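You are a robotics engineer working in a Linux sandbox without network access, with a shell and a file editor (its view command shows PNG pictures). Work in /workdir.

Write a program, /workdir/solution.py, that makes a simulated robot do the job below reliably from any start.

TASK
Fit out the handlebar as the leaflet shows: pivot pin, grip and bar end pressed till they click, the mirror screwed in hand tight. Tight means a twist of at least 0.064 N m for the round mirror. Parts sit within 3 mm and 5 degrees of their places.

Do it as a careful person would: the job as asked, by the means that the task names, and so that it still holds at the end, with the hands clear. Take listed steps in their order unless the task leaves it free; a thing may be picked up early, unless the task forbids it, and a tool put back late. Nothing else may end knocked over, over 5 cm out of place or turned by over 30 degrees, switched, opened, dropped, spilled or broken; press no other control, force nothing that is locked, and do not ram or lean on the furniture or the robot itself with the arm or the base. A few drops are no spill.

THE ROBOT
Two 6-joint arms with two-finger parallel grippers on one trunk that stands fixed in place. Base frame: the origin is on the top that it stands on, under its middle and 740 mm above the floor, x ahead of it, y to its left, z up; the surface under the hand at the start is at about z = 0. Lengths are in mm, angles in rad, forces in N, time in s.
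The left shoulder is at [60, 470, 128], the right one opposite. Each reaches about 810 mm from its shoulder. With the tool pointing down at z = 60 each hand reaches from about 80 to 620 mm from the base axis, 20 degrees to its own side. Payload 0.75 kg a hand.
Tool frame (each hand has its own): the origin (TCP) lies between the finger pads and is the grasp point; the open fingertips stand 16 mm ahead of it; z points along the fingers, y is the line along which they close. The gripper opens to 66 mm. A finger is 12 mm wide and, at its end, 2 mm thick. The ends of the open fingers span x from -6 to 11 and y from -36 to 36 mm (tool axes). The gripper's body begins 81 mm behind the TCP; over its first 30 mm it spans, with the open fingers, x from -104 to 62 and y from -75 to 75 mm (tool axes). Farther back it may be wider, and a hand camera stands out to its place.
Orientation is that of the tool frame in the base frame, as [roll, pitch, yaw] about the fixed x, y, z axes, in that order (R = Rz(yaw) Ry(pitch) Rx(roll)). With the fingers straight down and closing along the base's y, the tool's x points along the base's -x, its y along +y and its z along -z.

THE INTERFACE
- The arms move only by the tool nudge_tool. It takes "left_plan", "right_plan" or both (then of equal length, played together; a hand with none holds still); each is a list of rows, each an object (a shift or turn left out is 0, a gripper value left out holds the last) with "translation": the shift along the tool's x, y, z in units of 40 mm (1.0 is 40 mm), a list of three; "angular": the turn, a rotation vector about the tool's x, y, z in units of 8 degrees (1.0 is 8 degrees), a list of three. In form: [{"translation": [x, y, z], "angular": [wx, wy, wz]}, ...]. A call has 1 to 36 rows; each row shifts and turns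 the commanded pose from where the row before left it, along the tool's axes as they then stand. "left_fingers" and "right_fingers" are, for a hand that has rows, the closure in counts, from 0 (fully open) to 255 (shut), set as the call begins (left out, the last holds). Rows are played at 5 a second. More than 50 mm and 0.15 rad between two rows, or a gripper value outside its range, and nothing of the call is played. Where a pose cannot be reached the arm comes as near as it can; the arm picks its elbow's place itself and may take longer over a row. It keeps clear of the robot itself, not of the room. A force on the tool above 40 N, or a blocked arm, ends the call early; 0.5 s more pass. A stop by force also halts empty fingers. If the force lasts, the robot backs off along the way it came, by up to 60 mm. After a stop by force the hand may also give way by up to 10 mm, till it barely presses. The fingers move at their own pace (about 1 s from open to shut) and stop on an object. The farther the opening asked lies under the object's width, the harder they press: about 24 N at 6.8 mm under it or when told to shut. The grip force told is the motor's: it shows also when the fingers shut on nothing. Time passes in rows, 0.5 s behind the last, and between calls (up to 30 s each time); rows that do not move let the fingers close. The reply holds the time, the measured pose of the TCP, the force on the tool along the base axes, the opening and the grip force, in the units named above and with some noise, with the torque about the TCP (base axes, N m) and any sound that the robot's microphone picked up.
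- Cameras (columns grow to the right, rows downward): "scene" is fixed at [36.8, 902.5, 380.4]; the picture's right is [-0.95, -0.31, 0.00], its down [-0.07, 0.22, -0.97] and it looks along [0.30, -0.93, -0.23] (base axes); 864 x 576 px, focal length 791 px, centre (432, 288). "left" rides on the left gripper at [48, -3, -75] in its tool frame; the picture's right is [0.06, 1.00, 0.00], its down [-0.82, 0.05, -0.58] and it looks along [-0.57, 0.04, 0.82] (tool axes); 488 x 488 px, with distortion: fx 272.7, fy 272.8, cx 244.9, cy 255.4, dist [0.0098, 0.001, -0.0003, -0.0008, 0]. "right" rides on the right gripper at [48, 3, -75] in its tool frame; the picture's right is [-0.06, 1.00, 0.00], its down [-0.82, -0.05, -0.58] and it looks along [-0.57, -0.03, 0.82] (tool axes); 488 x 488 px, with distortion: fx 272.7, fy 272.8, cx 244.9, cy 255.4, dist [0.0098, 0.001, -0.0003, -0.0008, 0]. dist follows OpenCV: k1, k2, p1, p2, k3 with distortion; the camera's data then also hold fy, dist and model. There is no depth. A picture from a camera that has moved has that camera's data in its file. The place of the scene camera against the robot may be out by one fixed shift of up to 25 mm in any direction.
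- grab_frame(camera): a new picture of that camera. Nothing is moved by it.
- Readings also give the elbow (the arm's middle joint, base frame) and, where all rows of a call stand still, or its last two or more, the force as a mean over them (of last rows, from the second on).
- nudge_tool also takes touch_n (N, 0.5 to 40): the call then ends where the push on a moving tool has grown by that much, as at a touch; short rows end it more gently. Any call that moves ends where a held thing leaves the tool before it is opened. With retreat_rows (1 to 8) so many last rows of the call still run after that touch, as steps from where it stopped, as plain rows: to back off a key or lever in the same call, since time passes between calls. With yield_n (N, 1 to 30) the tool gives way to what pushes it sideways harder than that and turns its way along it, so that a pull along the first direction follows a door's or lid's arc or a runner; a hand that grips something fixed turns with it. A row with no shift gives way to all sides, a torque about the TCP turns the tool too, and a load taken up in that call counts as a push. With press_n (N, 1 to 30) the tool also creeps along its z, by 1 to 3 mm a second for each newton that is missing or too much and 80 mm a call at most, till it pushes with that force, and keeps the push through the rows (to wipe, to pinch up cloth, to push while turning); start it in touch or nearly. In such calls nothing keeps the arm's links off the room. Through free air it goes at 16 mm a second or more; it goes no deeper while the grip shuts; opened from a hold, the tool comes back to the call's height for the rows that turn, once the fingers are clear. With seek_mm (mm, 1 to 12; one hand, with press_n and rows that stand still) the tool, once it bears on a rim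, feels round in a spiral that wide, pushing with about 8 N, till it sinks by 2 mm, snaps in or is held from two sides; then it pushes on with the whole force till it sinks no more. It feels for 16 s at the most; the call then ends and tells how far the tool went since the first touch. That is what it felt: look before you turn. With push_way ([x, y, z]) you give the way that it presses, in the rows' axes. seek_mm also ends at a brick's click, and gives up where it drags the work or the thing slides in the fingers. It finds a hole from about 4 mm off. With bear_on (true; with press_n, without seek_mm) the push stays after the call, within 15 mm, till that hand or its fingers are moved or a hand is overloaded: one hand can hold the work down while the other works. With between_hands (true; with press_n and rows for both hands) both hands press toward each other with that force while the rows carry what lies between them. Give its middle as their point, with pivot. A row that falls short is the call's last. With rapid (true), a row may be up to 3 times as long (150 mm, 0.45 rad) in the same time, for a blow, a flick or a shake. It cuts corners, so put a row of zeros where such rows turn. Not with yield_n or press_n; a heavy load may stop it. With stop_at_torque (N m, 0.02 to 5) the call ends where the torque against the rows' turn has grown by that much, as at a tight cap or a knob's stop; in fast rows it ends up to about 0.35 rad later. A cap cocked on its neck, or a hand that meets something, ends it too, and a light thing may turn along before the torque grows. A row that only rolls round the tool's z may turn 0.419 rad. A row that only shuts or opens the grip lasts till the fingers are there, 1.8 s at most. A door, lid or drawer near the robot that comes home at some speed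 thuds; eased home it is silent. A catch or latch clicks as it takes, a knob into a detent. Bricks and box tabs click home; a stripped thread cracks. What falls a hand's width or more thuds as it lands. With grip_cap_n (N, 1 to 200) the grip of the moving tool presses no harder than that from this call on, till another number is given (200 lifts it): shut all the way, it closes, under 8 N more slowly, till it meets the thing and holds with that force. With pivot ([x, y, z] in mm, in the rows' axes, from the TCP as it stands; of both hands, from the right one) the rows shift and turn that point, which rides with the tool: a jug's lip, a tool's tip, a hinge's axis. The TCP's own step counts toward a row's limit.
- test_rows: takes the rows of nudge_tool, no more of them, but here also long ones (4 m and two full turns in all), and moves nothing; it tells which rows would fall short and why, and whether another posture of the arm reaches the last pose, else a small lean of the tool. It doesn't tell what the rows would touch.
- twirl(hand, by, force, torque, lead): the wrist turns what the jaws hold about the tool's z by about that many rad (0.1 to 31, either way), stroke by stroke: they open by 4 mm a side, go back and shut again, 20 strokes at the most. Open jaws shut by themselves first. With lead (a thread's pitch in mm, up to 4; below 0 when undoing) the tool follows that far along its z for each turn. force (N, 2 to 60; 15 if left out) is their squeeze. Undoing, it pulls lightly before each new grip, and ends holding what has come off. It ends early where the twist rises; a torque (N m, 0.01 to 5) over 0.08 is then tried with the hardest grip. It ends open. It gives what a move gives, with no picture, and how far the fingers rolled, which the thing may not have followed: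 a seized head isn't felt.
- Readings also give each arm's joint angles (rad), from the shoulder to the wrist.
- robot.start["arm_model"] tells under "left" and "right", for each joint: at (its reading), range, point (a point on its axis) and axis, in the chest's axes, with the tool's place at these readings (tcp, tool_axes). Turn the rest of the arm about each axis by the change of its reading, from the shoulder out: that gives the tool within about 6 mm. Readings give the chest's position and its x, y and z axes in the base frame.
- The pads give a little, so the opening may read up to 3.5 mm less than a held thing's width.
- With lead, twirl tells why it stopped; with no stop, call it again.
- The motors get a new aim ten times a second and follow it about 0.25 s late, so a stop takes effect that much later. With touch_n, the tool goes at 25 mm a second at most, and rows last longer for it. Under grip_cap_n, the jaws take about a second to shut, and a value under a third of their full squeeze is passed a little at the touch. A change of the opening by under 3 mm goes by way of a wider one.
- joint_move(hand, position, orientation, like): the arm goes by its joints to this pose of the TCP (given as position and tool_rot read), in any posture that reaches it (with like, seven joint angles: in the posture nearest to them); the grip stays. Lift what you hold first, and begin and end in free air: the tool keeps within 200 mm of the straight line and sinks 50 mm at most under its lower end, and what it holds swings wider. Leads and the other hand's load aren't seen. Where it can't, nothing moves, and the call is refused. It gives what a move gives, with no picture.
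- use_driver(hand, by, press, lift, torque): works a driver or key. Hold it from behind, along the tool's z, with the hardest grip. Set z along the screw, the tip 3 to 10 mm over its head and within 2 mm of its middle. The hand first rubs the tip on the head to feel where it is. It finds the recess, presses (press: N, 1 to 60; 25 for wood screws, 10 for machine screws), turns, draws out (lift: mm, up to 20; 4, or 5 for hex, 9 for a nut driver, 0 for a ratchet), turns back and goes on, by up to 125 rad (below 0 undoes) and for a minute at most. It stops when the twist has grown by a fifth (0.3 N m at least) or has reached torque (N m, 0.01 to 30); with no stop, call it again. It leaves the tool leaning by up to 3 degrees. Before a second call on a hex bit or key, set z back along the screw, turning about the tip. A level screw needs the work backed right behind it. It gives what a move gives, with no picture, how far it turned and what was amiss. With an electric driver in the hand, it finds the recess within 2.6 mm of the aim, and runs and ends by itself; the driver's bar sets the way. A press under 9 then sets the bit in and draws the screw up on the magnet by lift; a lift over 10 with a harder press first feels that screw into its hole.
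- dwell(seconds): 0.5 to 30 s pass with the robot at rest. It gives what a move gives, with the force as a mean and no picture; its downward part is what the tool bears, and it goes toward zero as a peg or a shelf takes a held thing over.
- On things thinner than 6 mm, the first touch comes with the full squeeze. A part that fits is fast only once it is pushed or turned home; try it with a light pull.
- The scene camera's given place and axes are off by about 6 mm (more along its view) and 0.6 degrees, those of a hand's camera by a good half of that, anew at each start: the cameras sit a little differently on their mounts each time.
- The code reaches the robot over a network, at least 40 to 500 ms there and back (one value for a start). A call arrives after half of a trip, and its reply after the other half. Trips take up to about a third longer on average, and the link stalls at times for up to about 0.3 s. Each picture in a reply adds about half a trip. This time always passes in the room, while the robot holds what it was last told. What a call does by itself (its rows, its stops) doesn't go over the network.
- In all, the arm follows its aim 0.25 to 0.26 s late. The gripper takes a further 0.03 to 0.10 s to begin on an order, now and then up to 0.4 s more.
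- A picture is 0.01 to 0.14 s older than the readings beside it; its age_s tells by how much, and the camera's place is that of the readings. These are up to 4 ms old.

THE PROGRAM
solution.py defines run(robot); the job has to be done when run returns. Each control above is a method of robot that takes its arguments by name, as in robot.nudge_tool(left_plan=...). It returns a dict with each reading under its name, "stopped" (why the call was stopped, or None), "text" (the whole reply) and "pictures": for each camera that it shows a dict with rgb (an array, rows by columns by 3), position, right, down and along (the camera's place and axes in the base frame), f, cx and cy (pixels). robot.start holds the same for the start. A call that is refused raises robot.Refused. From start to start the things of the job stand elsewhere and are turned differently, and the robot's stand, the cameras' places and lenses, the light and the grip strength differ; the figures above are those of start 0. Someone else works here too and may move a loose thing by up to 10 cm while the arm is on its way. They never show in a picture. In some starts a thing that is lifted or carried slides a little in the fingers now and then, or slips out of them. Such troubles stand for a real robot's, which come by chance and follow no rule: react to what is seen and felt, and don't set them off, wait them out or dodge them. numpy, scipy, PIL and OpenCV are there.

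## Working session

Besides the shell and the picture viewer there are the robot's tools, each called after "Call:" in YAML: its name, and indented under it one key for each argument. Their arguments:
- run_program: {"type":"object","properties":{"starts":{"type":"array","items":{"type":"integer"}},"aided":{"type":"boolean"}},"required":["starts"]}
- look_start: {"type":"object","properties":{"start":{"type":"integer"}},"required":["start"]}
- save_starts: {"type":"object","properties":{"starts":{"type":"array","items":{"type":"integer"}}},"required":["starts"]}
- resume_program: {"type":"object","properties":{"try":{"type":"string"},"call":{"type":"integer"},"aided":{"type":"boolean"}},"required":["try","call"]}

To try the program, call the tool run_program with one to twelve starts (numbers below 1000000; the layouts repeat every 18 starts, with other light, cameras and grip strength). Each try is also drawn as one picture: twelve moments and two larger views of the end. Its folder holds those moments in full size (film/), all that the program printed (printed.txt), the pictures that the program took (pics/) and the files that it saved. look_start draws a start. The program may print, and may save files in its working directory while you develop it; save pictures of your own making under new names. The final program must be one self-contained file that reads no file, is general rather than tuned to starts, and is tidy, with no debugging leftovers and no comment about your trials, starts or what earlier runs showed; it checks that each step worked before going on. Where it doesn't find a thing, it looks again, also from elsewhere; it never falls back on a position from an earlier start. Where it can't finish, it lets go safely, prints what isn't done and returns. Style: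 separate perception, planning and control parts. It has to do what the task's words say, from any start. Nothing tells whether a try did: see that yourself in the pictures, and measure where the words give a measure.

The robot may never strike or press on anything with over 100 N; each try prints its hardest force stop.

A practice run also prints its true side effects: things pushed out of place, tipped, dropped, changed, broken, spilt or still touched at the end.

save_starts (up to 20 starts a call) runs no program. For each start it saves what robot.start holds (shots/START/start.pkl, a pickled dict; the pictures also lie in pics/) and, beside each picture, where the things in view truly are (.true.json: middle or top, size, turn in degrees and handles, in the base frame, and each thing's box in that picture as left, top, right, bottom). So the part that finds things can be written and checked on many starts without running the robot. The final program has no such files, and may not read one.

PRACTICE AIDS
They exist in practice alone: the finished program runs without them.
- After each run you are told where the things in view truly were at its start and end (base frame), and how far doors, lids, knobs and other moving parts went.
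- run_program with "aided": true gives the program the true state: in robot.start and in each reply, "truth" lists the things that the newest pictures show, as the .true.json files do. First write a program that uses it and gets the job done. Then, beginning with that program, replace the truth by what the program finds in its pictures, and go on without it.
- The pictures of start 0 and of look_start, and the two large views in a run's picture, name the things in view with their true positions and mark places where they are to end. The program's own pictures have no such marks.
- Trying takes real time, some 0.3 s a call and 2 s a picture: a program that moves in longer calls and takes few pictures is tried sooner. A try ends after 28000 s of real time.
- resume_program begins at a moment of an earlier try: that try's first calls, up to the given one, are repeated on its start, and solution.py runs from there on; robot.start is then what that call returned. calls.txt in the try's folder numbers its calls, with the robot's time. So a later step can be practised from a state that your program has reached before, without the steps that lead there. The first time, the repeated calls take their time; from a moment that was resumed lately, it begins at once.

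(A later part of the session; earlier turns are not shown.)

```bash
cd /workdir; cat src/a_geometry.py src/b_shapes.py
```

```text
"""Fit out a handlebar: lever, pivot pin, thrust ring, throttle tube, grip, bar end, mirror.

Lengths are in mm and angles in rad unless a name says otherwise. Poses are 4 x 4 matrices.
"""
import copy
import functools
import itertools
from dataclasses import dataclass, replace

import cv2
import numpy as np
from scipy import fft
from scipy.spatial import ConvexHull
from scipy.spatial.transform import Rotation

# ======================================================================================
# Geometry
# ======================================================================================

DEG = np.pi / 180
EX, EY, EZ = np.eye(3)


def rotation(vector):
    return cv2.Rodrigues(np.asarray(vector, float).reshape(3, 1))[0]


def rotation_vector(matrix):
    return Rotation.from_matrix(matrix[:3, :3]).as_rotvec()


def pose(position=(0, 0, 0), turn=None):
    matrix = np.eye(4)
    matrix[:3, 3] = position
    if turn is not None:
        matrix[:3, :3] = turn
    return matrix


def shift(x=0.0, y=0.0, z=0.0):
    return pose((x, y, z))


def spin(axis, angle):
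    return pose(turn=rotation(np.asarray(axis) * angle))


def flat_pose(x, y, yaw, z=0.0):
    return pose((x, y, z), rotation(EZ * yaw))


def yaw_of(matrix):
    return np.arctan2(matrix[1, 0], matrix[0, 0])


def inverse(matrix):
    return pose(-matrix[:3, :3].T @ matrix[:3, 3], matrix[:3, :3].T)


def place(matrix, points):
    return np.asarray(points, float) @ matrix[:3, :3].T + matrix[:3, 3]


def step_pose(step):
    """The pose of a six-vector: a shift and a rotation vector."""
    return pose(step[:3], rotation(step[3:]))


def step_between(first, second):
    """The six-vector that leads from one pose to another, in the axes of the first."""
    relative = inverse(first) @ second
    return np.r_[relative[:3, 3], rotation_vector(relative)]


def blend(first, second, share):
    return first @ step_pose(step_between(first, second) * share)


def unit(vector):
    return np.asarray(vector, float) / np.linalg.norm(vector)


def wrap(angle):
    return (angle + np.pi) % (2 * np.pi) - np.pi


def turn_between(first, second):
    """The least rotation that takes one direction to another."""
    axis = np.cross(first, second)
    sine = np.linalg.norm(axis)
    return rotation(axis * np.arctan2(sine, np.dot(first, second)) / max(sine, 1e-12))


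def spread(shifts, turns_deg):
    """A pose covariance from standard deviations along and about the axes."""
    return np.diag(np.r_[np.ones(3) * shifts, np.ones(3) * turns_deg * DEG] ** 2)


def carrier(frame):
    """The matrix that takes a small step of some frame to the step of a frame placed within it."""
    turn, (x, y, z) = frame[:3, :3].T, frame[:3, 3]
    change = np.zeros((6, 6))
    change[:3, :3] = change[3:, 3:] = turn
    change[:3, 3:] = turn @ np.array([[0, z, -y], [-z, 0, x], [y, -x, 0]])
    return change


def carried(covariance, frame):
    return carrier(frame) @ covariance @ carrier(frame).T


class Piece:
    """A convex solid of one paint. Trust is the weight of its edges in a fit."""

    def __init__(self, points, paint, trust=1.0, creases=True):
        self.points, self.paint, self.trust = np.array(points, float), paint, trust
        hull = ConvexHull(self.points)
        self.planes = hull.equations[np.unique(hull.equations.round(5), axis=0, return_index=True)[1]]
        self.low, self.high = self.points.min(0), self.points.max(0)
        self.centre = (self.low + self.high) / 2
        self.radius = np.linalg.norm(self.points - self.centre, axis=1).max()
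        face = np.repeat(np.arange(len(hull.simplices)), 3)
        other = hull.neighbors.ravel()
        ends = hull.simplices[:, [[1, 2], [0, 2], [0, 1]]].reshape(-1, 2)
        first, second = hull.equations[face], hull.equations[other]
        bend = np.sum(first[:, :3] * second[:, :3], axis=1)
        keep = (face < other) & (bend < 0.99999)
        self.ends, self.first, self.second = ends[keep], first[keep], second[keep]
        self.crease = (bend[keep] < 0.6) & creases

    def depth(self, points):
        """How far points lie outside (above 0) or inside (below 0)."""
        return (points @ self.planes[:, :3].T + self.planes[:, 3]).max(axis=1)

    def hides(self, eye, points, grow):
        """Which points cannot be seen from the eye, with the solid grown by a margin."""
        rays = points - eye
        share = np.clip(rays @ (self.centre - eye) / np.sum(rays ** 2, axis=1), 0, 1)
        near = np.linalg.norm(eye + rays * share[:, None] - self.centre, axis=1) < self.radius + grow + 1
        if not near.any():
            return near
        start = self.planes[:, :3] @ eye + self.planes[:, 3] - grow
        slope = rays[near] @ self.planes[:, :3].T
        cut = -start / np.where(np.abs(slope) < 1e-9, 1e-9, slope)
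        enter = np.where(slope < 0, cut, 0).max(axis=1, initial=0)
        leave = np.where(slope >= 0, cut, 1).min(axis=1, initial=1)
        near[near] = enter < leave
        return near


def box(x, y, z, paint, bevel=0.0, **options):
    corners = np.array(list(itertools.product(x, y, z)), float)
    if bevel:
        inward = -np.sign(corners - corners.mean(0)) * bevel
        corners = np.vstack([corners + inward * (1 - axis) for axis in np.eye(3)])
    return Piece(corners, paint, **options)


def lathe(axis, profile, paint, at=(0, 0, 0), sides=32, **options):
    """A solid of revolution about x, y or z (0, 1, 2) from (height, radius) pairs."""
    points = []
    for height, radius in profile:
        angles = np.arange(sides if radius else 1) * 2 * np.pi / sides
        ring = np.c_[np.full(len(angles), height), radius * np.cos(angles), radius * np.sin(angles)]
        points.append(np.roll(ring, axis, axis=1))
    return Piece(np.vstack(points) + at, paint, **options)


def rod(axis, start, end, radius, paint, **options):
    return lathe(axis, [(start, radius), (end, radius)], paint, **options)


def hole(axis, height, side, radius, **options):
    """The mouth of a bore, as a flat mark on the face that looks to one side (1 or -1)."""
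    return lathe(axis, [(height + 0.02 * side, radius), (height + 0.06 * side, 0)], None, **options)


def prism(outline, z, paint, **options):
    return Piece([(x, y, height) for x, y in outline for height in z], paint, **options)


def ball(centre, radius, paint, **options):
    profile = [(-radius * np.cos(a), radius * np.sin(a)) for a in np.linspace(0, np.pi, 11)[1:-1]]
    return lathe(0, [(-radius, 0)] + profile + [(radius, 0)], paint, at=centre, sides=20,
                 creases=False, **options)


def bent_rod(path, width, height, paint, **options):
    """Pieces of an oval rod along a path in the plane z = 0; width and height are half axes."""
    path = np.c_[np.array(path, float), np.zeros(len(path))]
    along = np.diff(path, axis=0)
    along /= np.linalg.norm(along, axis=1)[:, None]
    across = np.cross(EZ, np.vstack([along[:1], along[:-1] + along[1:], along[-1:]]))
    angles = np.arange(20)[:, None] * np.pi / 10
    rings = [point + unit(side) * w * np.cos(angles) + EZ * h * np.sin(angles)
             for point, side, w, h in zip(path, across, width, height)]
    return [Piece(np.vstack(pair), paint, creases=False, **options) for pair in zip(rings, rings[1:])]


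# ======================================================================================
# The things of the job
# ======================================================================================
# Stub frame: origin under the middle of the plate, x along the bar to its free end, y to the
# lever's side. Each part is drawn the way round that it sits on the stub.

BAR_Z, BAR_END = 85.7, 100.3
BOSS = np.array([-74.0, 0.0, 113.3])
PIN_HOLE = np.array([-72.05, 36.1, 95.9])
BOARD_TOP = 8.7
MIRROR_HEAD = 122.9


def stub_shape():
    bar = (0, 0, BAR_Z)
    bolts = [lathe(2, [(105.7, 5.7), (110.1, 5.7)], "brass", at=(-119.1, y, 0), sides=6, trust=0.3)
             for y in (-13, 13)]
    return [
        box((-140, 140), (-60, 60), (0, 14), "navy"),
        *bolts,
        box((-134.9, -103.3), (-19.7, 19.7), (14, 105.7), "navy", bevel=1.2),
        rod(0, -103.3, -87.6, 10.5, "steel", at=bar, trust=0.3),
        rod(0, -26, 68.8, 10.5, "steel", at=bar, trust=0.5),
        rod(0, 68.8, BAR_END, 9.9, "steel", at=bar, trust=0.5),
        box((-87.6, -60.3), (-16.5, 26.4), (70.2, 99.6), "black", bevel=1.2),
        rod(2, 99.6, BOSS[2], 9.45, "black", at=BOSS * (1, 1, 0)),
        hole(2, BOSS[2], 1, 4.2, at=BOSS * (1, 1, 0)),
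        box((-88, -58.2), (26.4, 48), (89.9, 95.9), "black"),
        box((-88, -58.2), (26.4, 48), (75.5, 81.2), "black"),
        box((-88, -81.7), (26.4, 48), (81.2, 89.9), "black"),
        hole(2, PIN_HOLE[2], 1, 3.05, at=PIN_HOLE * (1, 1, 0)),
        lathe(0, [(-56, 20.85), (-53.15, 23.7), (-28.85, 23.7), (-26, 20.85)], "black", at=bar),
        box((-48.9, -33), (-12.1, 3.9), (108, 113.5), "red", bevel=1),
        rod(1, -27.5, -22, 4.9, "yellow", at=(-41, 0, 82.2))]


def lever_shape():
    path = [(29.7, 14.7), (48.9, 24.9), (75.8, 25.4), (112.3, 23.9), (140.6, 28.9)]
    return [box((-8.9, 13.7), (-9.0, 10.2), (-3.9, 3.9), "steel"),
            hole(2, 3.9, 1, 3.25), hole(2, -3.9, -1, 3.25),
            prism([(13.7, -4.1), (33, 11.2), (27.8, 17.5), (13.7, 10.4)], (-3.5, 3.5), "steel"),
            *bent_rod(path, [4.15, 4.1, 4.4, 3.9, 4.3], [6.0] * 5, "steel"),
            ball((147.4, 30.6, 0), 7.7, "steel")]


def pin_shape():
    return [rod(2, -16.5, 4.4, 2.9, "brass", trust=0.5),
            lathe(2, [(4.4, 6.4), (15.8, 6.4), (16.5, 5.7)], "brass")]


def ring_shape():
    return [rod(0, -2.5, 2.5, 18, "blue"), hole(0, 2.5, 1, 12.4), hole(0, -2.5, -1, 12.4)]


def tube_shape():
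    return [rod(0, -59.5, -54.6, 19, "cream"), rod(0, -54.6, 59.5, 13.5, "cream"),
            hole(0, -59.5, -1, 11.4), hole(0, 59.5, 1, 11.4)]


def grip_shape():
    return [rod(0, -59, -55.6, 21.8, "black"), rod(0, -55.6, 52, 17.1, "black"),
            rod(0, 52, 56.1, 18, "mint"), rod(0, 56.1, 59, 16.9, "black"),
            hole(0, -59, -1, 13.8), hole(0, 59, 1, 13.8)]


def bar_end_shape():
    return [lathe(0, [(-28, 6.5), (-25.6, 8.04), (0, 8.04)], "black"), rod(0, 0, 5.2, 10.9, "steel"),
            lathe(0, [(5.2, 15.4), (22.8, 15.4), (28, 11.1)], "red")]


def mirror_shape():
    """The origin is the tip of the thread; the glass looks along -y."""
    head = (0, 0, MIRROR_HEAD)
    nut = [(8.1 * np.sin(angle), 8.1 * np.cos(angle)) for angle in np.arange(6) * np.pi / 3]
    return [lathe(1, [(-8.4, 41.8), (-0.9, 41.7), (5.9, 32.6), (9.4, 19), (11, 0)], "black", at=head, sides=48),
            hole(1, -8.4, -1, 39.3, at=head, sides=48),
            rod(2, 24, 82, 4.5, "steel", trust=0.7),
            prism(nut, (10, 24), "steel", trust=0.5),
            rod(2, 0, 10, 4, "steel", trust=0.5)]


def block(x, y, half_x, half_y, top, **options):
    return box((x - half_x, x + half_x), (y - half_y, y + half_y), (BOARD_TOP, top), "wood", **options)


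def board_shape(blocks):
    return [box((-110, 110), (-140, 140), (0, BOARD_TOP), "board")] + blocks


def lever_board_shape():
    return board_shape([block(0, 85.3, 13.4, 13.4, 22.2), block(-66.3, -24.9, 13.8, 13.8, 20.1),
                        block(25, 0, 6.8, 12.9, 19.5), block(40, -95, 6, 6, 33)])


def grip_board_shape():
    cradles = [(-35, -20, 15), (35, -20, 15), (-35, 65, 18), (35, 65, 18), (22, -95, 11), (56, -95, 15)]
    return board_shape([block(x, y, 4, half, 22, trust=0) for x, y, half in cradles]
                       + [block(-60, -95, 7, 15, 21, trust=0)])


def leaflet_shape():
    """The sloping sheet, its large picture and its prop. The origin is mid lower edge, x points away."""
    slope = spin(EY, -np.arctan2(265, 134))
    sheet = place(slope, box((0, 297), (-210, 210), (-1, 0), None).points)
    picture = place(slope, box((14, 75), (-176, -32), (0.1, 0.2), None).points)
    prop = [(x, y, z) for x, z in ((6, 0), (134, 252), (193, 0)) for y in (-206, 206)]
    return [Piece(sheet, "paper", creases=False), Piece(picture, "navy", creases=False), Piece(prop, "paper", trust=0)]


def surroundings_shape():
    """The robot's own feet and mast, and the bounds of the bench, which the arms stay within."""
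    feet = [rod(2, 0, 100, 105, "black", at=(60, y, 0), sides=12, trust=0) for y in (-470, 470)]
    return feet + [rod(2, 0, 700, 60, "black", sides=12, trust=0),
                   box((-400, 900), (-800, -575), (0, 900), "paper", trust=0),
                   box((690, 900), (-800, 900), (0, 900), "paper", trust=0),
                   box((0, 900), (590, 900), (0, 120), "paper", trust=0)]


ARM_LINK = [rod(2, -35, 335, 45, "black", sides=12, trust=0)]
HAND_CAMERA = [box((32, 68), (-22, 22), (-110, -66), "black", trust=0)]
SWEPT_HAND = [lathe(2, [(-220, 108), (-105, 108), (-66, 80), (16, 42)], "black", sides=12, trust=0)]


@functools.lru_cache(maxsize=None)
def gripper_shape(width):
    """The fingers at a whole number of millimetres of opening, and the body behind them."""
    wedge = [(8.6, -0.1, 16), (8.6, 1.8, 16), (-1.3, -0.1, 16), (-1.3, 1.8, 16),
             (-25.1, 6.5, -50), (-25.1, 20, -50), (19, 6, -37), (20.2, 26.1, -40.7)]
    root = [(x, y, z) for x, z in ((-25, -50), (21, -38), (26, -44), (28, -52), (26, -80), (-25, -80))
            for y in (6.5, 29)]
    pieces = [box((-32, 32), (-75, 75), (-110, -78), "black", trust=0),
              box((-104, 32), (-28, 28), (-220, -105), "black", trust=0)]
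    for side in (-1, 1):
        for points, trust in ((wedge, 1), (root, 0)):
            pieces.append(Piece((np.array(points) + EY * width / 2) * (1, side, 1), "black",
                                trust=trust, creases=False))
    return pieces


@dataclass(eq=False)
class Kind:
    """A sort of thing. A part has a seat on the stub and comes off it along its axis."""
    name: str
    shape: list
    seat: np.ndarray = None
    axis: np.ndarray = None
    round: bool = False


STUB = Kind("handlebar stub", stub_shape())
LEVER_BOARD = Kind("lever board", lever_board_shape())
GRIP_BOARD = Kind("grip board", grip_board_shape())
LEAFLET = Kind("leaflet", leaflet_shape())
STAND = Kind("surroundings", surroundings_shape())
LEVER = Kind("brake lever", lever_shape(), shift(*PIN_HOLE[:2], 85.55), EY)
PIN = Kind("pivot pin", pin_shape(), shift(*PIN_HOLE - 5.6 * EZ), EZ, True)
RING = Kind("thrust ring", ring_shape(), shift(-23.5, 0, BAR_Z), EX, True)
TUBE = Kind("throttle tube", tube_shape(), shift(38.5, 0, BAR_Z), EX, True)
GRIP = Kind("hand grip", grip_shape(), shift(43, 0, BAR_Z), EX, True)
PLUG = Kind("bar end", bar_end_shape(), shift(BAR_END, 0, BAR_Z), EX, True)
MIRROR = Kind("mirror", mirror_shape(), shift(*BOSS - 10 * EZ), EZ)
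PARTS = (LEVER, PIN, RING, TUBE, GRIP, PLUG, MIRROR)

HOLDERS = {RING: (GRIP_BOARD, shift(-60, -95, 30)), TUBE: (GRIP_BOARD, shift(-0.5, -20, 31)),
           GRIP: (GRIP_BOARD, shift(-1, 65, 35)), PLUG: (GRIP_BOARD, shift(42, -95, 29)),
           MIRROR: (LEVER_BOARD, shift(0, 85.3, 12))}
```

```bash
cd /workdir; cat src/b_tarm.py src/c_vision.py
```

```text
# ======================================================================================
# The arms' kinematics
# ======================================================================================

SHOULDERS = {"left": np.array([60.0, 470, 128]), "right": np.array([60.0, -470, 128])}
OTHER = {"left": "right", "right": "left"}
UPPER_ARM, ELBOW_OFFSET = np.hypot(300, 59.55), np.arctan2(59.55, 300)
FOREARM, WRIST_TO_TOOL = 300.0, 199.7
JOINT_LOW = np.array([-2.6, -1.3, 0.47, -2.4, 0.3, -2.92])
JOINT_HIGH = np.array([2.6, 1.1, 2.85, 2.4, 2.08, 2.92])


def turns_about(axis, angles):
    first, second = (axis + 1) % 3, (axis + 2) % 3
    turns = np.zeros(np.shape(angles) + (3, 3))
    turns[..., axis, axis] = 1
    turns[..., first, first] = turns[..., second, second] = np.cos(angles)
    turns[..., second, first] = np.sin(angles)
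    turns[..., first, second] = -np.sin(angles)
    return turns


@dataclass
class Posture:
    """Where an arm is for one or many sets of joint angles."""
    tool: np.ndarray
    corner: np.ndarray      # where the upper arm bends toward the elbow
    elbow: np.ndarray
    wrist: np.ndarray
    axes: list


def posture(side, joints):
    q = np.moveaxis(np.asarray(joints), -1, 0)
    waist = turns_about(2, q[0])
    corner = SHOULDERS[side] + UPPER_ARM * np.cos(ELBOW_OFFSET) * (waist @ turns_about(1, q[1]))[..., 2]
    elbow = SHOULDERS[side] + UPPER_ARM * (waist @ turns_about(1, q[1] + ELBOW_OFFSET))[..., 2]
    forearm = waist @ turns_about(1, q[1] + q[2]) @ turns_about(2, q[3])
    wrist = elbow + FOREARM * forearm[..., 2]
    hand = forearm @ turns_about(1, q[4]) @ turns_about(2, q[5])
    tool = np.tile(np.eye(4), wrist.shape[:-1] + (1, 1))
    tool[..., :3, :3], tool[..., :3, 3] = hand, wrist + WRIST_TO_TOOL * hand[..., 2]
    axes = [waist[..., 2], waist[..., 1], waist[..., 1], forearm[..., 2], forearm[..., 1], hand[..., 2]]
    return Posture(tool, corner, elbow, wrist, axes)


def jacobian(side, joints, point=None):
    """Shift of a point (the TCP if none is given) and turn of the tool per joint, in base axes."""
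    arm = posture(side, joints)
    point = arm.tool[:3, 3] if point is None else point
    pivots = np.array([SHOULDERS[side]] * 2 + [arm.elbow] + [arm.wrist] * 3)
    return np.c_[np.cross(arm.axes, point - pivots), arm.axes].T


def solve_joints(side, tools):
    """The elbow-up joint angles for one or many tool poses; out of reach, the arm is straight."""
    reach = tools[..., :3, 3] - WRIST_TO_TOOL * tools[..., :3, 2] - SHOULDERS[side]
    x, y, z = np.moveaxis(reach, -1, 0)
    cosine = np.clip((x * x + y * y + z * z - UPPER_ARM ** 2 - FOREARM ** 2) / (2 * UPPER_ARM * FOREARM), -1, 1)
    waist, bend = np.arctan2(y, x), np.arccos(cosine)
    lift = np.arctan2(np.hypot(x, y), z) - np.arctan2(FOREARM * np.sin(bend), UPPER_ARM + FOREARM * cosine)
    hand = turns_about(1, -lift - bend) @ turns_about(2, -waist) @ tools[..., :3, :3]
    return np.stack([waist, lift - ELBOW_OFFSET, bend + ELBOW_OFFSET,
                     np.arctan2(hand[..., 1, 2], hand[..., 0, 2]), np.arccos(np.clip(hand[..., 2, 2], -1, 1)),
                     np.arctan2(hand[..., 2, 1], -hand[..., 2, 0])], axis=-1)


def joint_room(joints):
    """How far the joints are from the nearest of their working limits."""
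    return np.minimum(joints - JOINT_LOW, JOINT_HIGH - joints).min(axis=-1)


def arm_solids(side, tool, width):
    """The gripper and the links of an arm, as shapes and their poses."""
    links = posture(side, solve_joints(side, tool))
    joints = (SHOULDERS[side], links.elbow), (links.elbow, links.wrist)
    return [(gripper_shape(round(width)), tool), (HAND_CAMERA, tool)] + [
        (ARM_LINK, pose(start, turn_between(EZ, unit(end - start)))) for start, end in joints]




# ======================================================================================
# Perception: pictures and the fitting of shapes to their edges
# ======================================================================================

# Ranges of log(red / green), log(blue / green) and log(brightness / the mat's) for each paint.
MAT_COLOUR = np.array([95.0, 126.0, 109.0])
PAINTS = {"mat": [(-0.33, -0.2), (-0.19, -0.08), (-0.7, 0.2)],
          "navy": [(-0.32, -0.15), (0.11, 0.3), (-1.1, 0.2)],
          "blue": [(-0.5, -0.12), (0.24, 0.6), (-1.0, 0.5)],
          "red": [(0.5, 1.15), (-0.15, 0.0), (-0.7, 0.3)],
          "yellow": [(0.0, 0.25), (-1.5, -0.6), (-0.3, 0.6)],
          "mint": [(-0.47, -0.32), (-0.17, -0.08), (0.15, 0.6)],
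          "brass": [(-0.12, 0.08), (-0.42, -0.24), (-0.6, 0.6)],
          "wood": [(0.13, 0.23), (-0.42, -0.22), (-0.9, 0.45)],
          "cream": [(-0.03, 0.05), (-0.11, 0.03), (0.2, 0.9)],
          "board": [(-0.01, 0.05), (-0.13, -0.04), (0.0, 0.8)],
          "paper": [(-0.03, 0.04), (-0.05, 0.05), (0.3, 0.95)],
          "steel": [(-0.07, 0.01), (-0.045, 0.05), (-0.3, 0.9)],
          "black": [(-0.12, 0.05), (-0.08, 0.1), (-3.0, -0.2)]}
PAINT_SLACK = (0.04, 0.04, 0.12)
TELLING_PAINTS = ("blue", "red", "brass", "black", "cream")
WIDTH_BIAS, SHIFT_BIAS = 0.4, 0.2       # pixels


def paint_odds(colours, paint):
    """How well balanced colours agree with a paint, from 0 to 1."""
    red, green, blue = (np.log(colours[..., i] + 8) for i in range(3))
    values = red - green, blue - green, np.log((colours.mean(axis=-1) + 8) / (MAT_COLOUR.mean() + 8))
    excess = sum(((value - np.clip(value, *limits)) / slack) ** 2
                 for value, limits, slack in zip(values, PAINTS[paint], PAINT_SLACK))
    return np.exp(-0.5 * excess).astype(np.float32)


def colour_balance(picture):
    """The gains that give the green mat its standard colour."""
    colours = cv2.blur(picture["rgb"], (5, 5))[::3, ::3].reshape(-1, 3).astype(float)
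    red, green, blue = colours.T
    mat = colours[(green > 1.15 * red) & (green > 1.08 * blue) & (green > 40)]
    if len(mat) < 300:
        return np.ones(3)
    return MAT_COLOUR / np.median(mat[mat[:, 1] >= np.median(mat[:, 1])], axis=0)


def edge_field(image, floor):
    """The doubled angle of the gradient of an image with channels, saturating with contrast."""
    gx, gy = (np.atleast_3d(cv2.Sobel(image, -1, dx, 1 - dx, scale=0.125)) for dx in (1, 0))
    xx, yy, xy = (gx * gx).sum(2), (gy * gy).sum(2), (gx * gy).sum(2)
    return np.dstack([xx - yy, 2 * xy]) / (xx + yy + floor)[..., None]


def hidden_from(eye, points, covers, grow=1.2):
    """Which points lie behind one of the covering solids."""
    result = np.zeros(len(points), bool)
    for shape, where in covers:
        back = inverse(where)
        local_eye, local = place(back, eye), place(back, points)
        for piece in shape:
            if piece.paint:
                result |= piece.hides(local_eye, local, grow)
    return result


class View:
    """One picture, the pose of its camera in the base frame, and what hides parts of it."""

    def __init__(self, picture, camera, covers=(), balance=(1, 1, 1)):
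        self.rgb = picture["rgb"].astype(np.float32) * np.float32(balance)
        self.smooth = cv2.GaussianBlur(self.rgb, (0, 0), 0.7)
        self.focal = np.array([picture["f"], picture.get("fy", picture["f"])])
        self.middle = np.array([picture["cx"], picture["cy"]]) - 0.5
        self.lens = np.array(picture.get("dist", np.zeros(5)), float)
        self.size = np.array(self.rgb.shape[1::-1])
        self.camera, self.covers = camera, list(covers)
        self._directions, self._paints = {}, {}

    def project(self, points):
        """Pixels of points given in the camera's frame."""
        depth = np.maximum(points[..., 2], 5.0)
        x, y = np.clip(points[..., 0] / depth, -3, 3), np.clip(points[..., 1] / depth, -3, 3)
        k1, k2, p1, p2, k3 = self.lens
        r2 = np.minimum(x * x + y * y, 2.0)
        gain = 1 + r2 * (k1 + r2 * (k2 + r2 * k3))
        bent = [x * gain + 2 * p1 * x * y + p2 * (r2 + 2 * x * x),
                y * gain + 2 * p2 * x * y + p1 * (r2 + 2 * y * y)]
        return np.stack(bent, axis=-1) * self.focal + self.middle

    def pixels(self, points):
        return self.project(place(inverse(self.camera), points))

    def rays(self, pixels):
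        """Directions in the base frame through pixels."""
        matrix = np.array([[self.focal[0], 0, self.middle[0]], [0, self.focal[1], self.middle[1]], EZ])
        flat = cv2.undistortPoints(np.asarray(pixels, float).reshape(-1, 1, 2), matrix, self.lens)[:, 0]
        return np.c_[flat, np.ones(len(flat))] @ self.camera[:3, :3].T

    def on_level(self, pixels, z):
        rays, eye = self.rays(pixels), self.camera[:3, 3]
        return eye + rays * ((z - eye[2]) / np.minimum(rays[:, 2], -0.02))[:, None]

    def inside(self, pixels, margin=3):
        return np.all((pixels > margin) & (pixels < self.size - 1 - margin), axis=-1)

    def hidden(self, points):
        return hidden_from(self.camera[:3, 3], points, self.covers)

    @staticmethod
    def sample(image, pixels):
        pixels = pixels.astype(np.float32)
        return cv2.remap(image, pixels[..., 0], pixels[..., 1], cv2.INTER_LINEAR,
                         borderMode=cv2.BORDER_CONSTANT)

    def painted(self, paint):
        if paint not in self._paints:
            self._paints[paint] = paint_odds(self.smooth, paint)
        return self._paints[paint]

    def directions(self, blur):
        if not self._directions:
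            self._directions[0] = edge_field(np.log(cv2.GaussianBlur(self.rgb, (0, 0), 1.0) + 25), 0.003)
        if blur not in self._directions:
            self._directions[blur] = cv2.GaussianBlur(self._directions[0], (0, 0), blur)
        return self._directions[blur]


@dataclass
class Outline:
    """Points on the visible edges of a shape, in the shape's frame."""
    points: np.ndarray
    tangents: np.ndarray
    trust: np.ndarray
    piece: np.ndarray
    source: np.ndarray

    def __getitem__(self, index):
        return Outline(*(values[index] for values in vars(self).values()))

    def __len__(self):
        return len(self.points)


def outline(shape, where, view, spacing=4.0):
    """Samples the edges of a shape that a view shows, about every so many pixels."""
    to_camera = inverse(view.camera) @ where
    eye = inverse(to_camera)[:3, 3]
    rows = [np.zeros((0, 11))]
    for index, piece in enumerate(shape):
        if not piece.trust:
            continue
        first, second = (faces[:, :3] @ eye + faces[:, 3] > 0 for faces in (piece.first, piece.second))
        ends = piece.ends[(first != second) | (piece.crease & first)]
        if not len(ends):
            continue
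        start, end = piece.points[ends[:, 0]], piece.points[ends[:, 1]]
        sight = (start + end) / 2 - eye
        lengths = np.linalg.norm(np.cross(end - start, sight), axis=1) / np.sum(sight ** 2, axis=1)
        marks = np.cumsum(lengths) * view.focal[0]
        step = min(spacing, marks[-1] / 12)
        at = np.arange(step / 2, marks[-1], step)
        edge = np.searchsorted(marks, at)
        share = 1 - (marks[edge] - at) / (lengths[edge] * view.focal[0])
        along = (end - start)[edge]
        rows.append(np.c_[start[edge] + along * share[:, None], along / np.linalg.norm(along, axis=1)[:, None],
                          np.full(len(at), piece.trust), np.full(len(at), index), ends[edge], share])
    rows = np.vstack(rows)
    found = Outline(rows[:, :3], rows[:, 3:6], rows[:, 6], rows[:, 7].astype(int), rows[:, 8:])
    local = place(to_camera, found.points)
    found = found[(local[:, 2] > 20) & view.inside(view.project(local))]
    seen = ~view.hidden(place(where, found.points))
    sight = eye - found.points
    lifted = found.points + 0.3 * sight / np.linalg.norm(sight, axis=1)[:, None]
    for index, piece in enumerate(shape):
        if piece.paint:
            seen &= ~piece.hides(eye, lifted, -0.1) | (found.piece == index)
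    return found[seen]


def edge_normals(view, to_camera, edges):
    pixels = view.project(place(to_camera, edges.points))
    along = view.project(place(to_camera, edges.points + 0.1 * edges.tangents)) - pixels
    along /= np.linalg.norm(along, axis=1)[:, None] + 1e-9
    return pixels, np.c_[-along[:, 1], along[:, 0]]


def inward_signs(shape, view, to_camera, edges, pixels, normals):
    """1 where a sample's normal points into its piece, else -1."""
    middles = view.project(place(to_camera, [piece.centre for piece in shape]))[edges.piece]
    return np.sign(np.sum((middles - pixels) * normals, axis=1))


def edge_peaks(view, pixels, normals, reach):
    """Offsets and strengths of the colour edges on a short line across each sample."""
    offsets = np.arange(-reach - 1, reach + 1.01, 0.5)
    line = pixels[:, None] + normals[:, None] * offsets[:, None]
    along = np.c_[normals[:, 1], -normals[:, 0]][:, None]
    profile = sum(view.sample(view.smooth, line + along * side) for side in (-1.3, 0, 1.3)) / 3
    slope = np.linalg.norm(profile[:, 3:] - profile[:, :-3], axis=2) / 1.5
    level = (profile[:, 3:] + profile[:, :-3]).mean(axis=2) / 2 + 25
    before, middle, after = slope[:, :-2], slope[:, 1:-1], slope[:, 2:]
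    peak = (middle > before) & (middle >= after)
    fine = 0.25 * (before - after) / np.minimum(before - 2 * middle + after, -1e-6)
    contrast = (middle / level[:, 1:-1]) ** 2
    strength = np.where(peak, contrast / (contrast + 0.06 ** 2), 0)
    best = np.argsort(-strength, axis=1)[:, :4]
    where = offsets[1:-4] + 0.75 + np.clip(fine, -0.5, 0.5)
    return np.take_along_axis(where, best, 1), np.take_along_axis(strength, best, 1)


@dataclass
class Fit:
    """A fitted pose, its covariance in its own axes, and how well the picture bears it out."""
    pose: np.ndarray
    covariance: np.ndarray
    support: float = 0.0
    count: int = 0
    searched: bool = False      # whether it was picked from a wide field, where chance matches are likelier
    taken: bool = False


def field_scores(view, edges, poses, blur):
    """How well the edge field follows an outline at each of many poses."""
    to_camera = inverse(view.camera) @ poses
    turns = to_camera[:, :3, :3].transpose(0, 2, 1)
    local = edges.points @ turns + to_camera[:, None, :3, 3]
    heading = edges.tangents @ turns
    tx, ty = (heading[..., i] * local[..., 2] - heading[..., 2] * local[..., i] for i in (0, 1))
    seen = view.sample(view.directions(blur), view.project(local))
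    match = (seen[..., 0] * (ty * ty - tx * tx) - seen[..., 1] * 2 * tx * ty) / (tx * tx + ty * ty + 1e-9)
    return match @ edges.trust / edges.trust.sum()


def step_poses(steps):
    poses = np.tile(np.eye(4), (len(steps), 1, 1))
    poses[:, :3, :3], poses[:, :3, 3] = Rotation.from_rotvec(steps[:, 3:]).as_matrix(), steps[:, :3]
    return poses


def search_pose(shape, view, guess, covariance):
    """Coarse alignment: a population of poses drawn round the guess closes in on the edge field."""
    edges = outline(shape, guess, view, 6.0)
    if len(edges) < 8:
        return guess
    edges = edges[::len(edges) // 200 + 1]
    random, weights = np.random.default_rng(0), np.linalg.inv(covariance)
    elite = np.zeros((1, 6))
    steps = random.multivariate_normal(np.zeros(6), covariance, 1500, method="cholesky")
    for blur, scale in ((3, 0.5), (3, 0.35), (2, 0.25), (2, 0.15), (1, 0.1), (1, 0.05), (1, 0)):
        steps = np.vstack([elite, steps])
        scores = field_scores(view, edges, guess @ step_poses(steps), blur)
        scores -= 0.002 * np.sum(steps @ weights * steps, axis=1)
        elite = steps[np.argsort(-scores)[:25]]
        around = 0.3 * np.cov(elite.T) + 0.5 * scale ** 2 * covariance + 1e-9 * covariance
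        steps = np.repeat(elite, 16, 0) + random.multivariate_normal(np.zeros(6), around, 400, method="eigh")
    return guess @ step_pose(elite[0])


def match_edges(shape, view, where, reach):
    """The outline at a pose, the nearby edges, and how each sample moves with the pose."""
    edges = outline(shape, where, view)
    to_camera = inverse(view.camera) @ where
    pixels, normals = edge_normals(view, to_camera, edges)
    if len(edges) < 8:
        return None
    moved = [view.project(place(to_camera, edges.points + 0.01 * axis)) - pixels for axis in np.eye(3)]
    pull = np.stack([np.sum(step * normals, axis=1) for step in moved], axis=1) / 0.01
    offsets, strengths = edge_peaks(view, pixels, normals, reach)
    inward = inward_signs(shape, view, to_camera, edges, pixels, normals)
    for index, piece in enumerate(shape):
        own = edges.piece == index
        if piece.paint in TELLING_PAINTS and own.any():
            inner = pixels[own, None] + normals[own, None] * (offsets[own] + 1.8 * inward[own, None])[..., None]
            strengths[own] *= 0.2 + 0.8 * view.sample(view.painted(piece.paint), inner)
    return edges, np.c_[pull, np.cross(edges.points, pull), edge_biases(edges, inward, normals)], offsets, strengths


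def soft_match(offsets, strengths, expected, width):
    """Each sample's most likely edge offset and the belief in it."""
    misses = offsets - expected[:, None]
    odds = strengths * np.exp(-0.5 * (misses / width) ** 2)
    total = odds.sum(axis=1)
    return np.sum(odds * offsets, axis=1) / (total + 1e-9), total / (total + 0.25)


def edge_biases(edges, inward, normals):
    """How each sample moves if its piece shows a little wider or shifted, as light and blur make it."""
    own = edges.piece[:, None] == np.unique(edges.piece)
    return np.hstack([own * (WIDTH_BIAS * inward[:, None]), *(own * (SHIFT_BIAS * normals[:, [i]]) for i in (0, 1))])


def fit_pose(shape, view, guess, covariance, start=None):
    """Fits a shape to a view, given a guess with that covariance; with no start, one is searched for."""
    where = search_pose(shape, view, guess, covariance) if start is None else start
    for reach, widths in ((6, (2.5, 2, 1.5, 1.2)), (4, (1.2, 1, 0.8)), (3, (0.8, 0.7, 0.7))):
        matches = match_edges(shape, view, where, reach)
        if matches is None:
            return Fit(guess, covariance)
        edges, slopes, offsets, strengths = matches
        prior, step, back = np.eye(slopes.shape[1]), np.zeros(slopes.shape[1]), np.zeros(slopes.shape[1])
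        prior[:6, :6], back[:6] = np.linalg.inv(covariance), step_between(where, guess)
        for width in widths:
            target, belief = soft_match(offsets, strengths, slopes @ step, width)
            weighted = slopes.T * (belief * edges.trust / (width + 0.3) ** 2)
            posterior = np.linalg.inv(weighted @ slopes + prior)
            step = posterior @ (weighted @ target + prior @ back)
        where = where @ step_pose(step[:6])
    return Fit(where, posterior[:6, :6], np.average(belief, weights=edges.trust) / 0.8, len(edges))


def best_fit(shape, view, guess, covariance):
    """Fits from the guess, and also by a search where the guess may be some pixels off."""
    fit = fit_pose(shape, view, guess, covariance, guess)
    corners = np.vstack([piece.points[::len(piece.points) // 4] for piece in shape])
    pixels = view.pixels(place(guess, corners))
    shown = view.inside(pixels, -50)
    if not shown.any():
        return fit
    moved = [view.pixels(place(guess @ step_pose(step), corners[shown])) for step in np.linalg.cholesky(covariance).T]
    doubt = np.sqrt(np.sum(np.square(moved - pixels[shown]), axis=(0, 2))).mean()
    if doubt > 2.5 or (doubt > 1 and fit.support < 0.7):
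        other = fit_pose(shape, view, guess, covariance)
        if other.support > fit.support + 0.01:
            fit = other
    fit.searched = doubt > 8
    return fit
```

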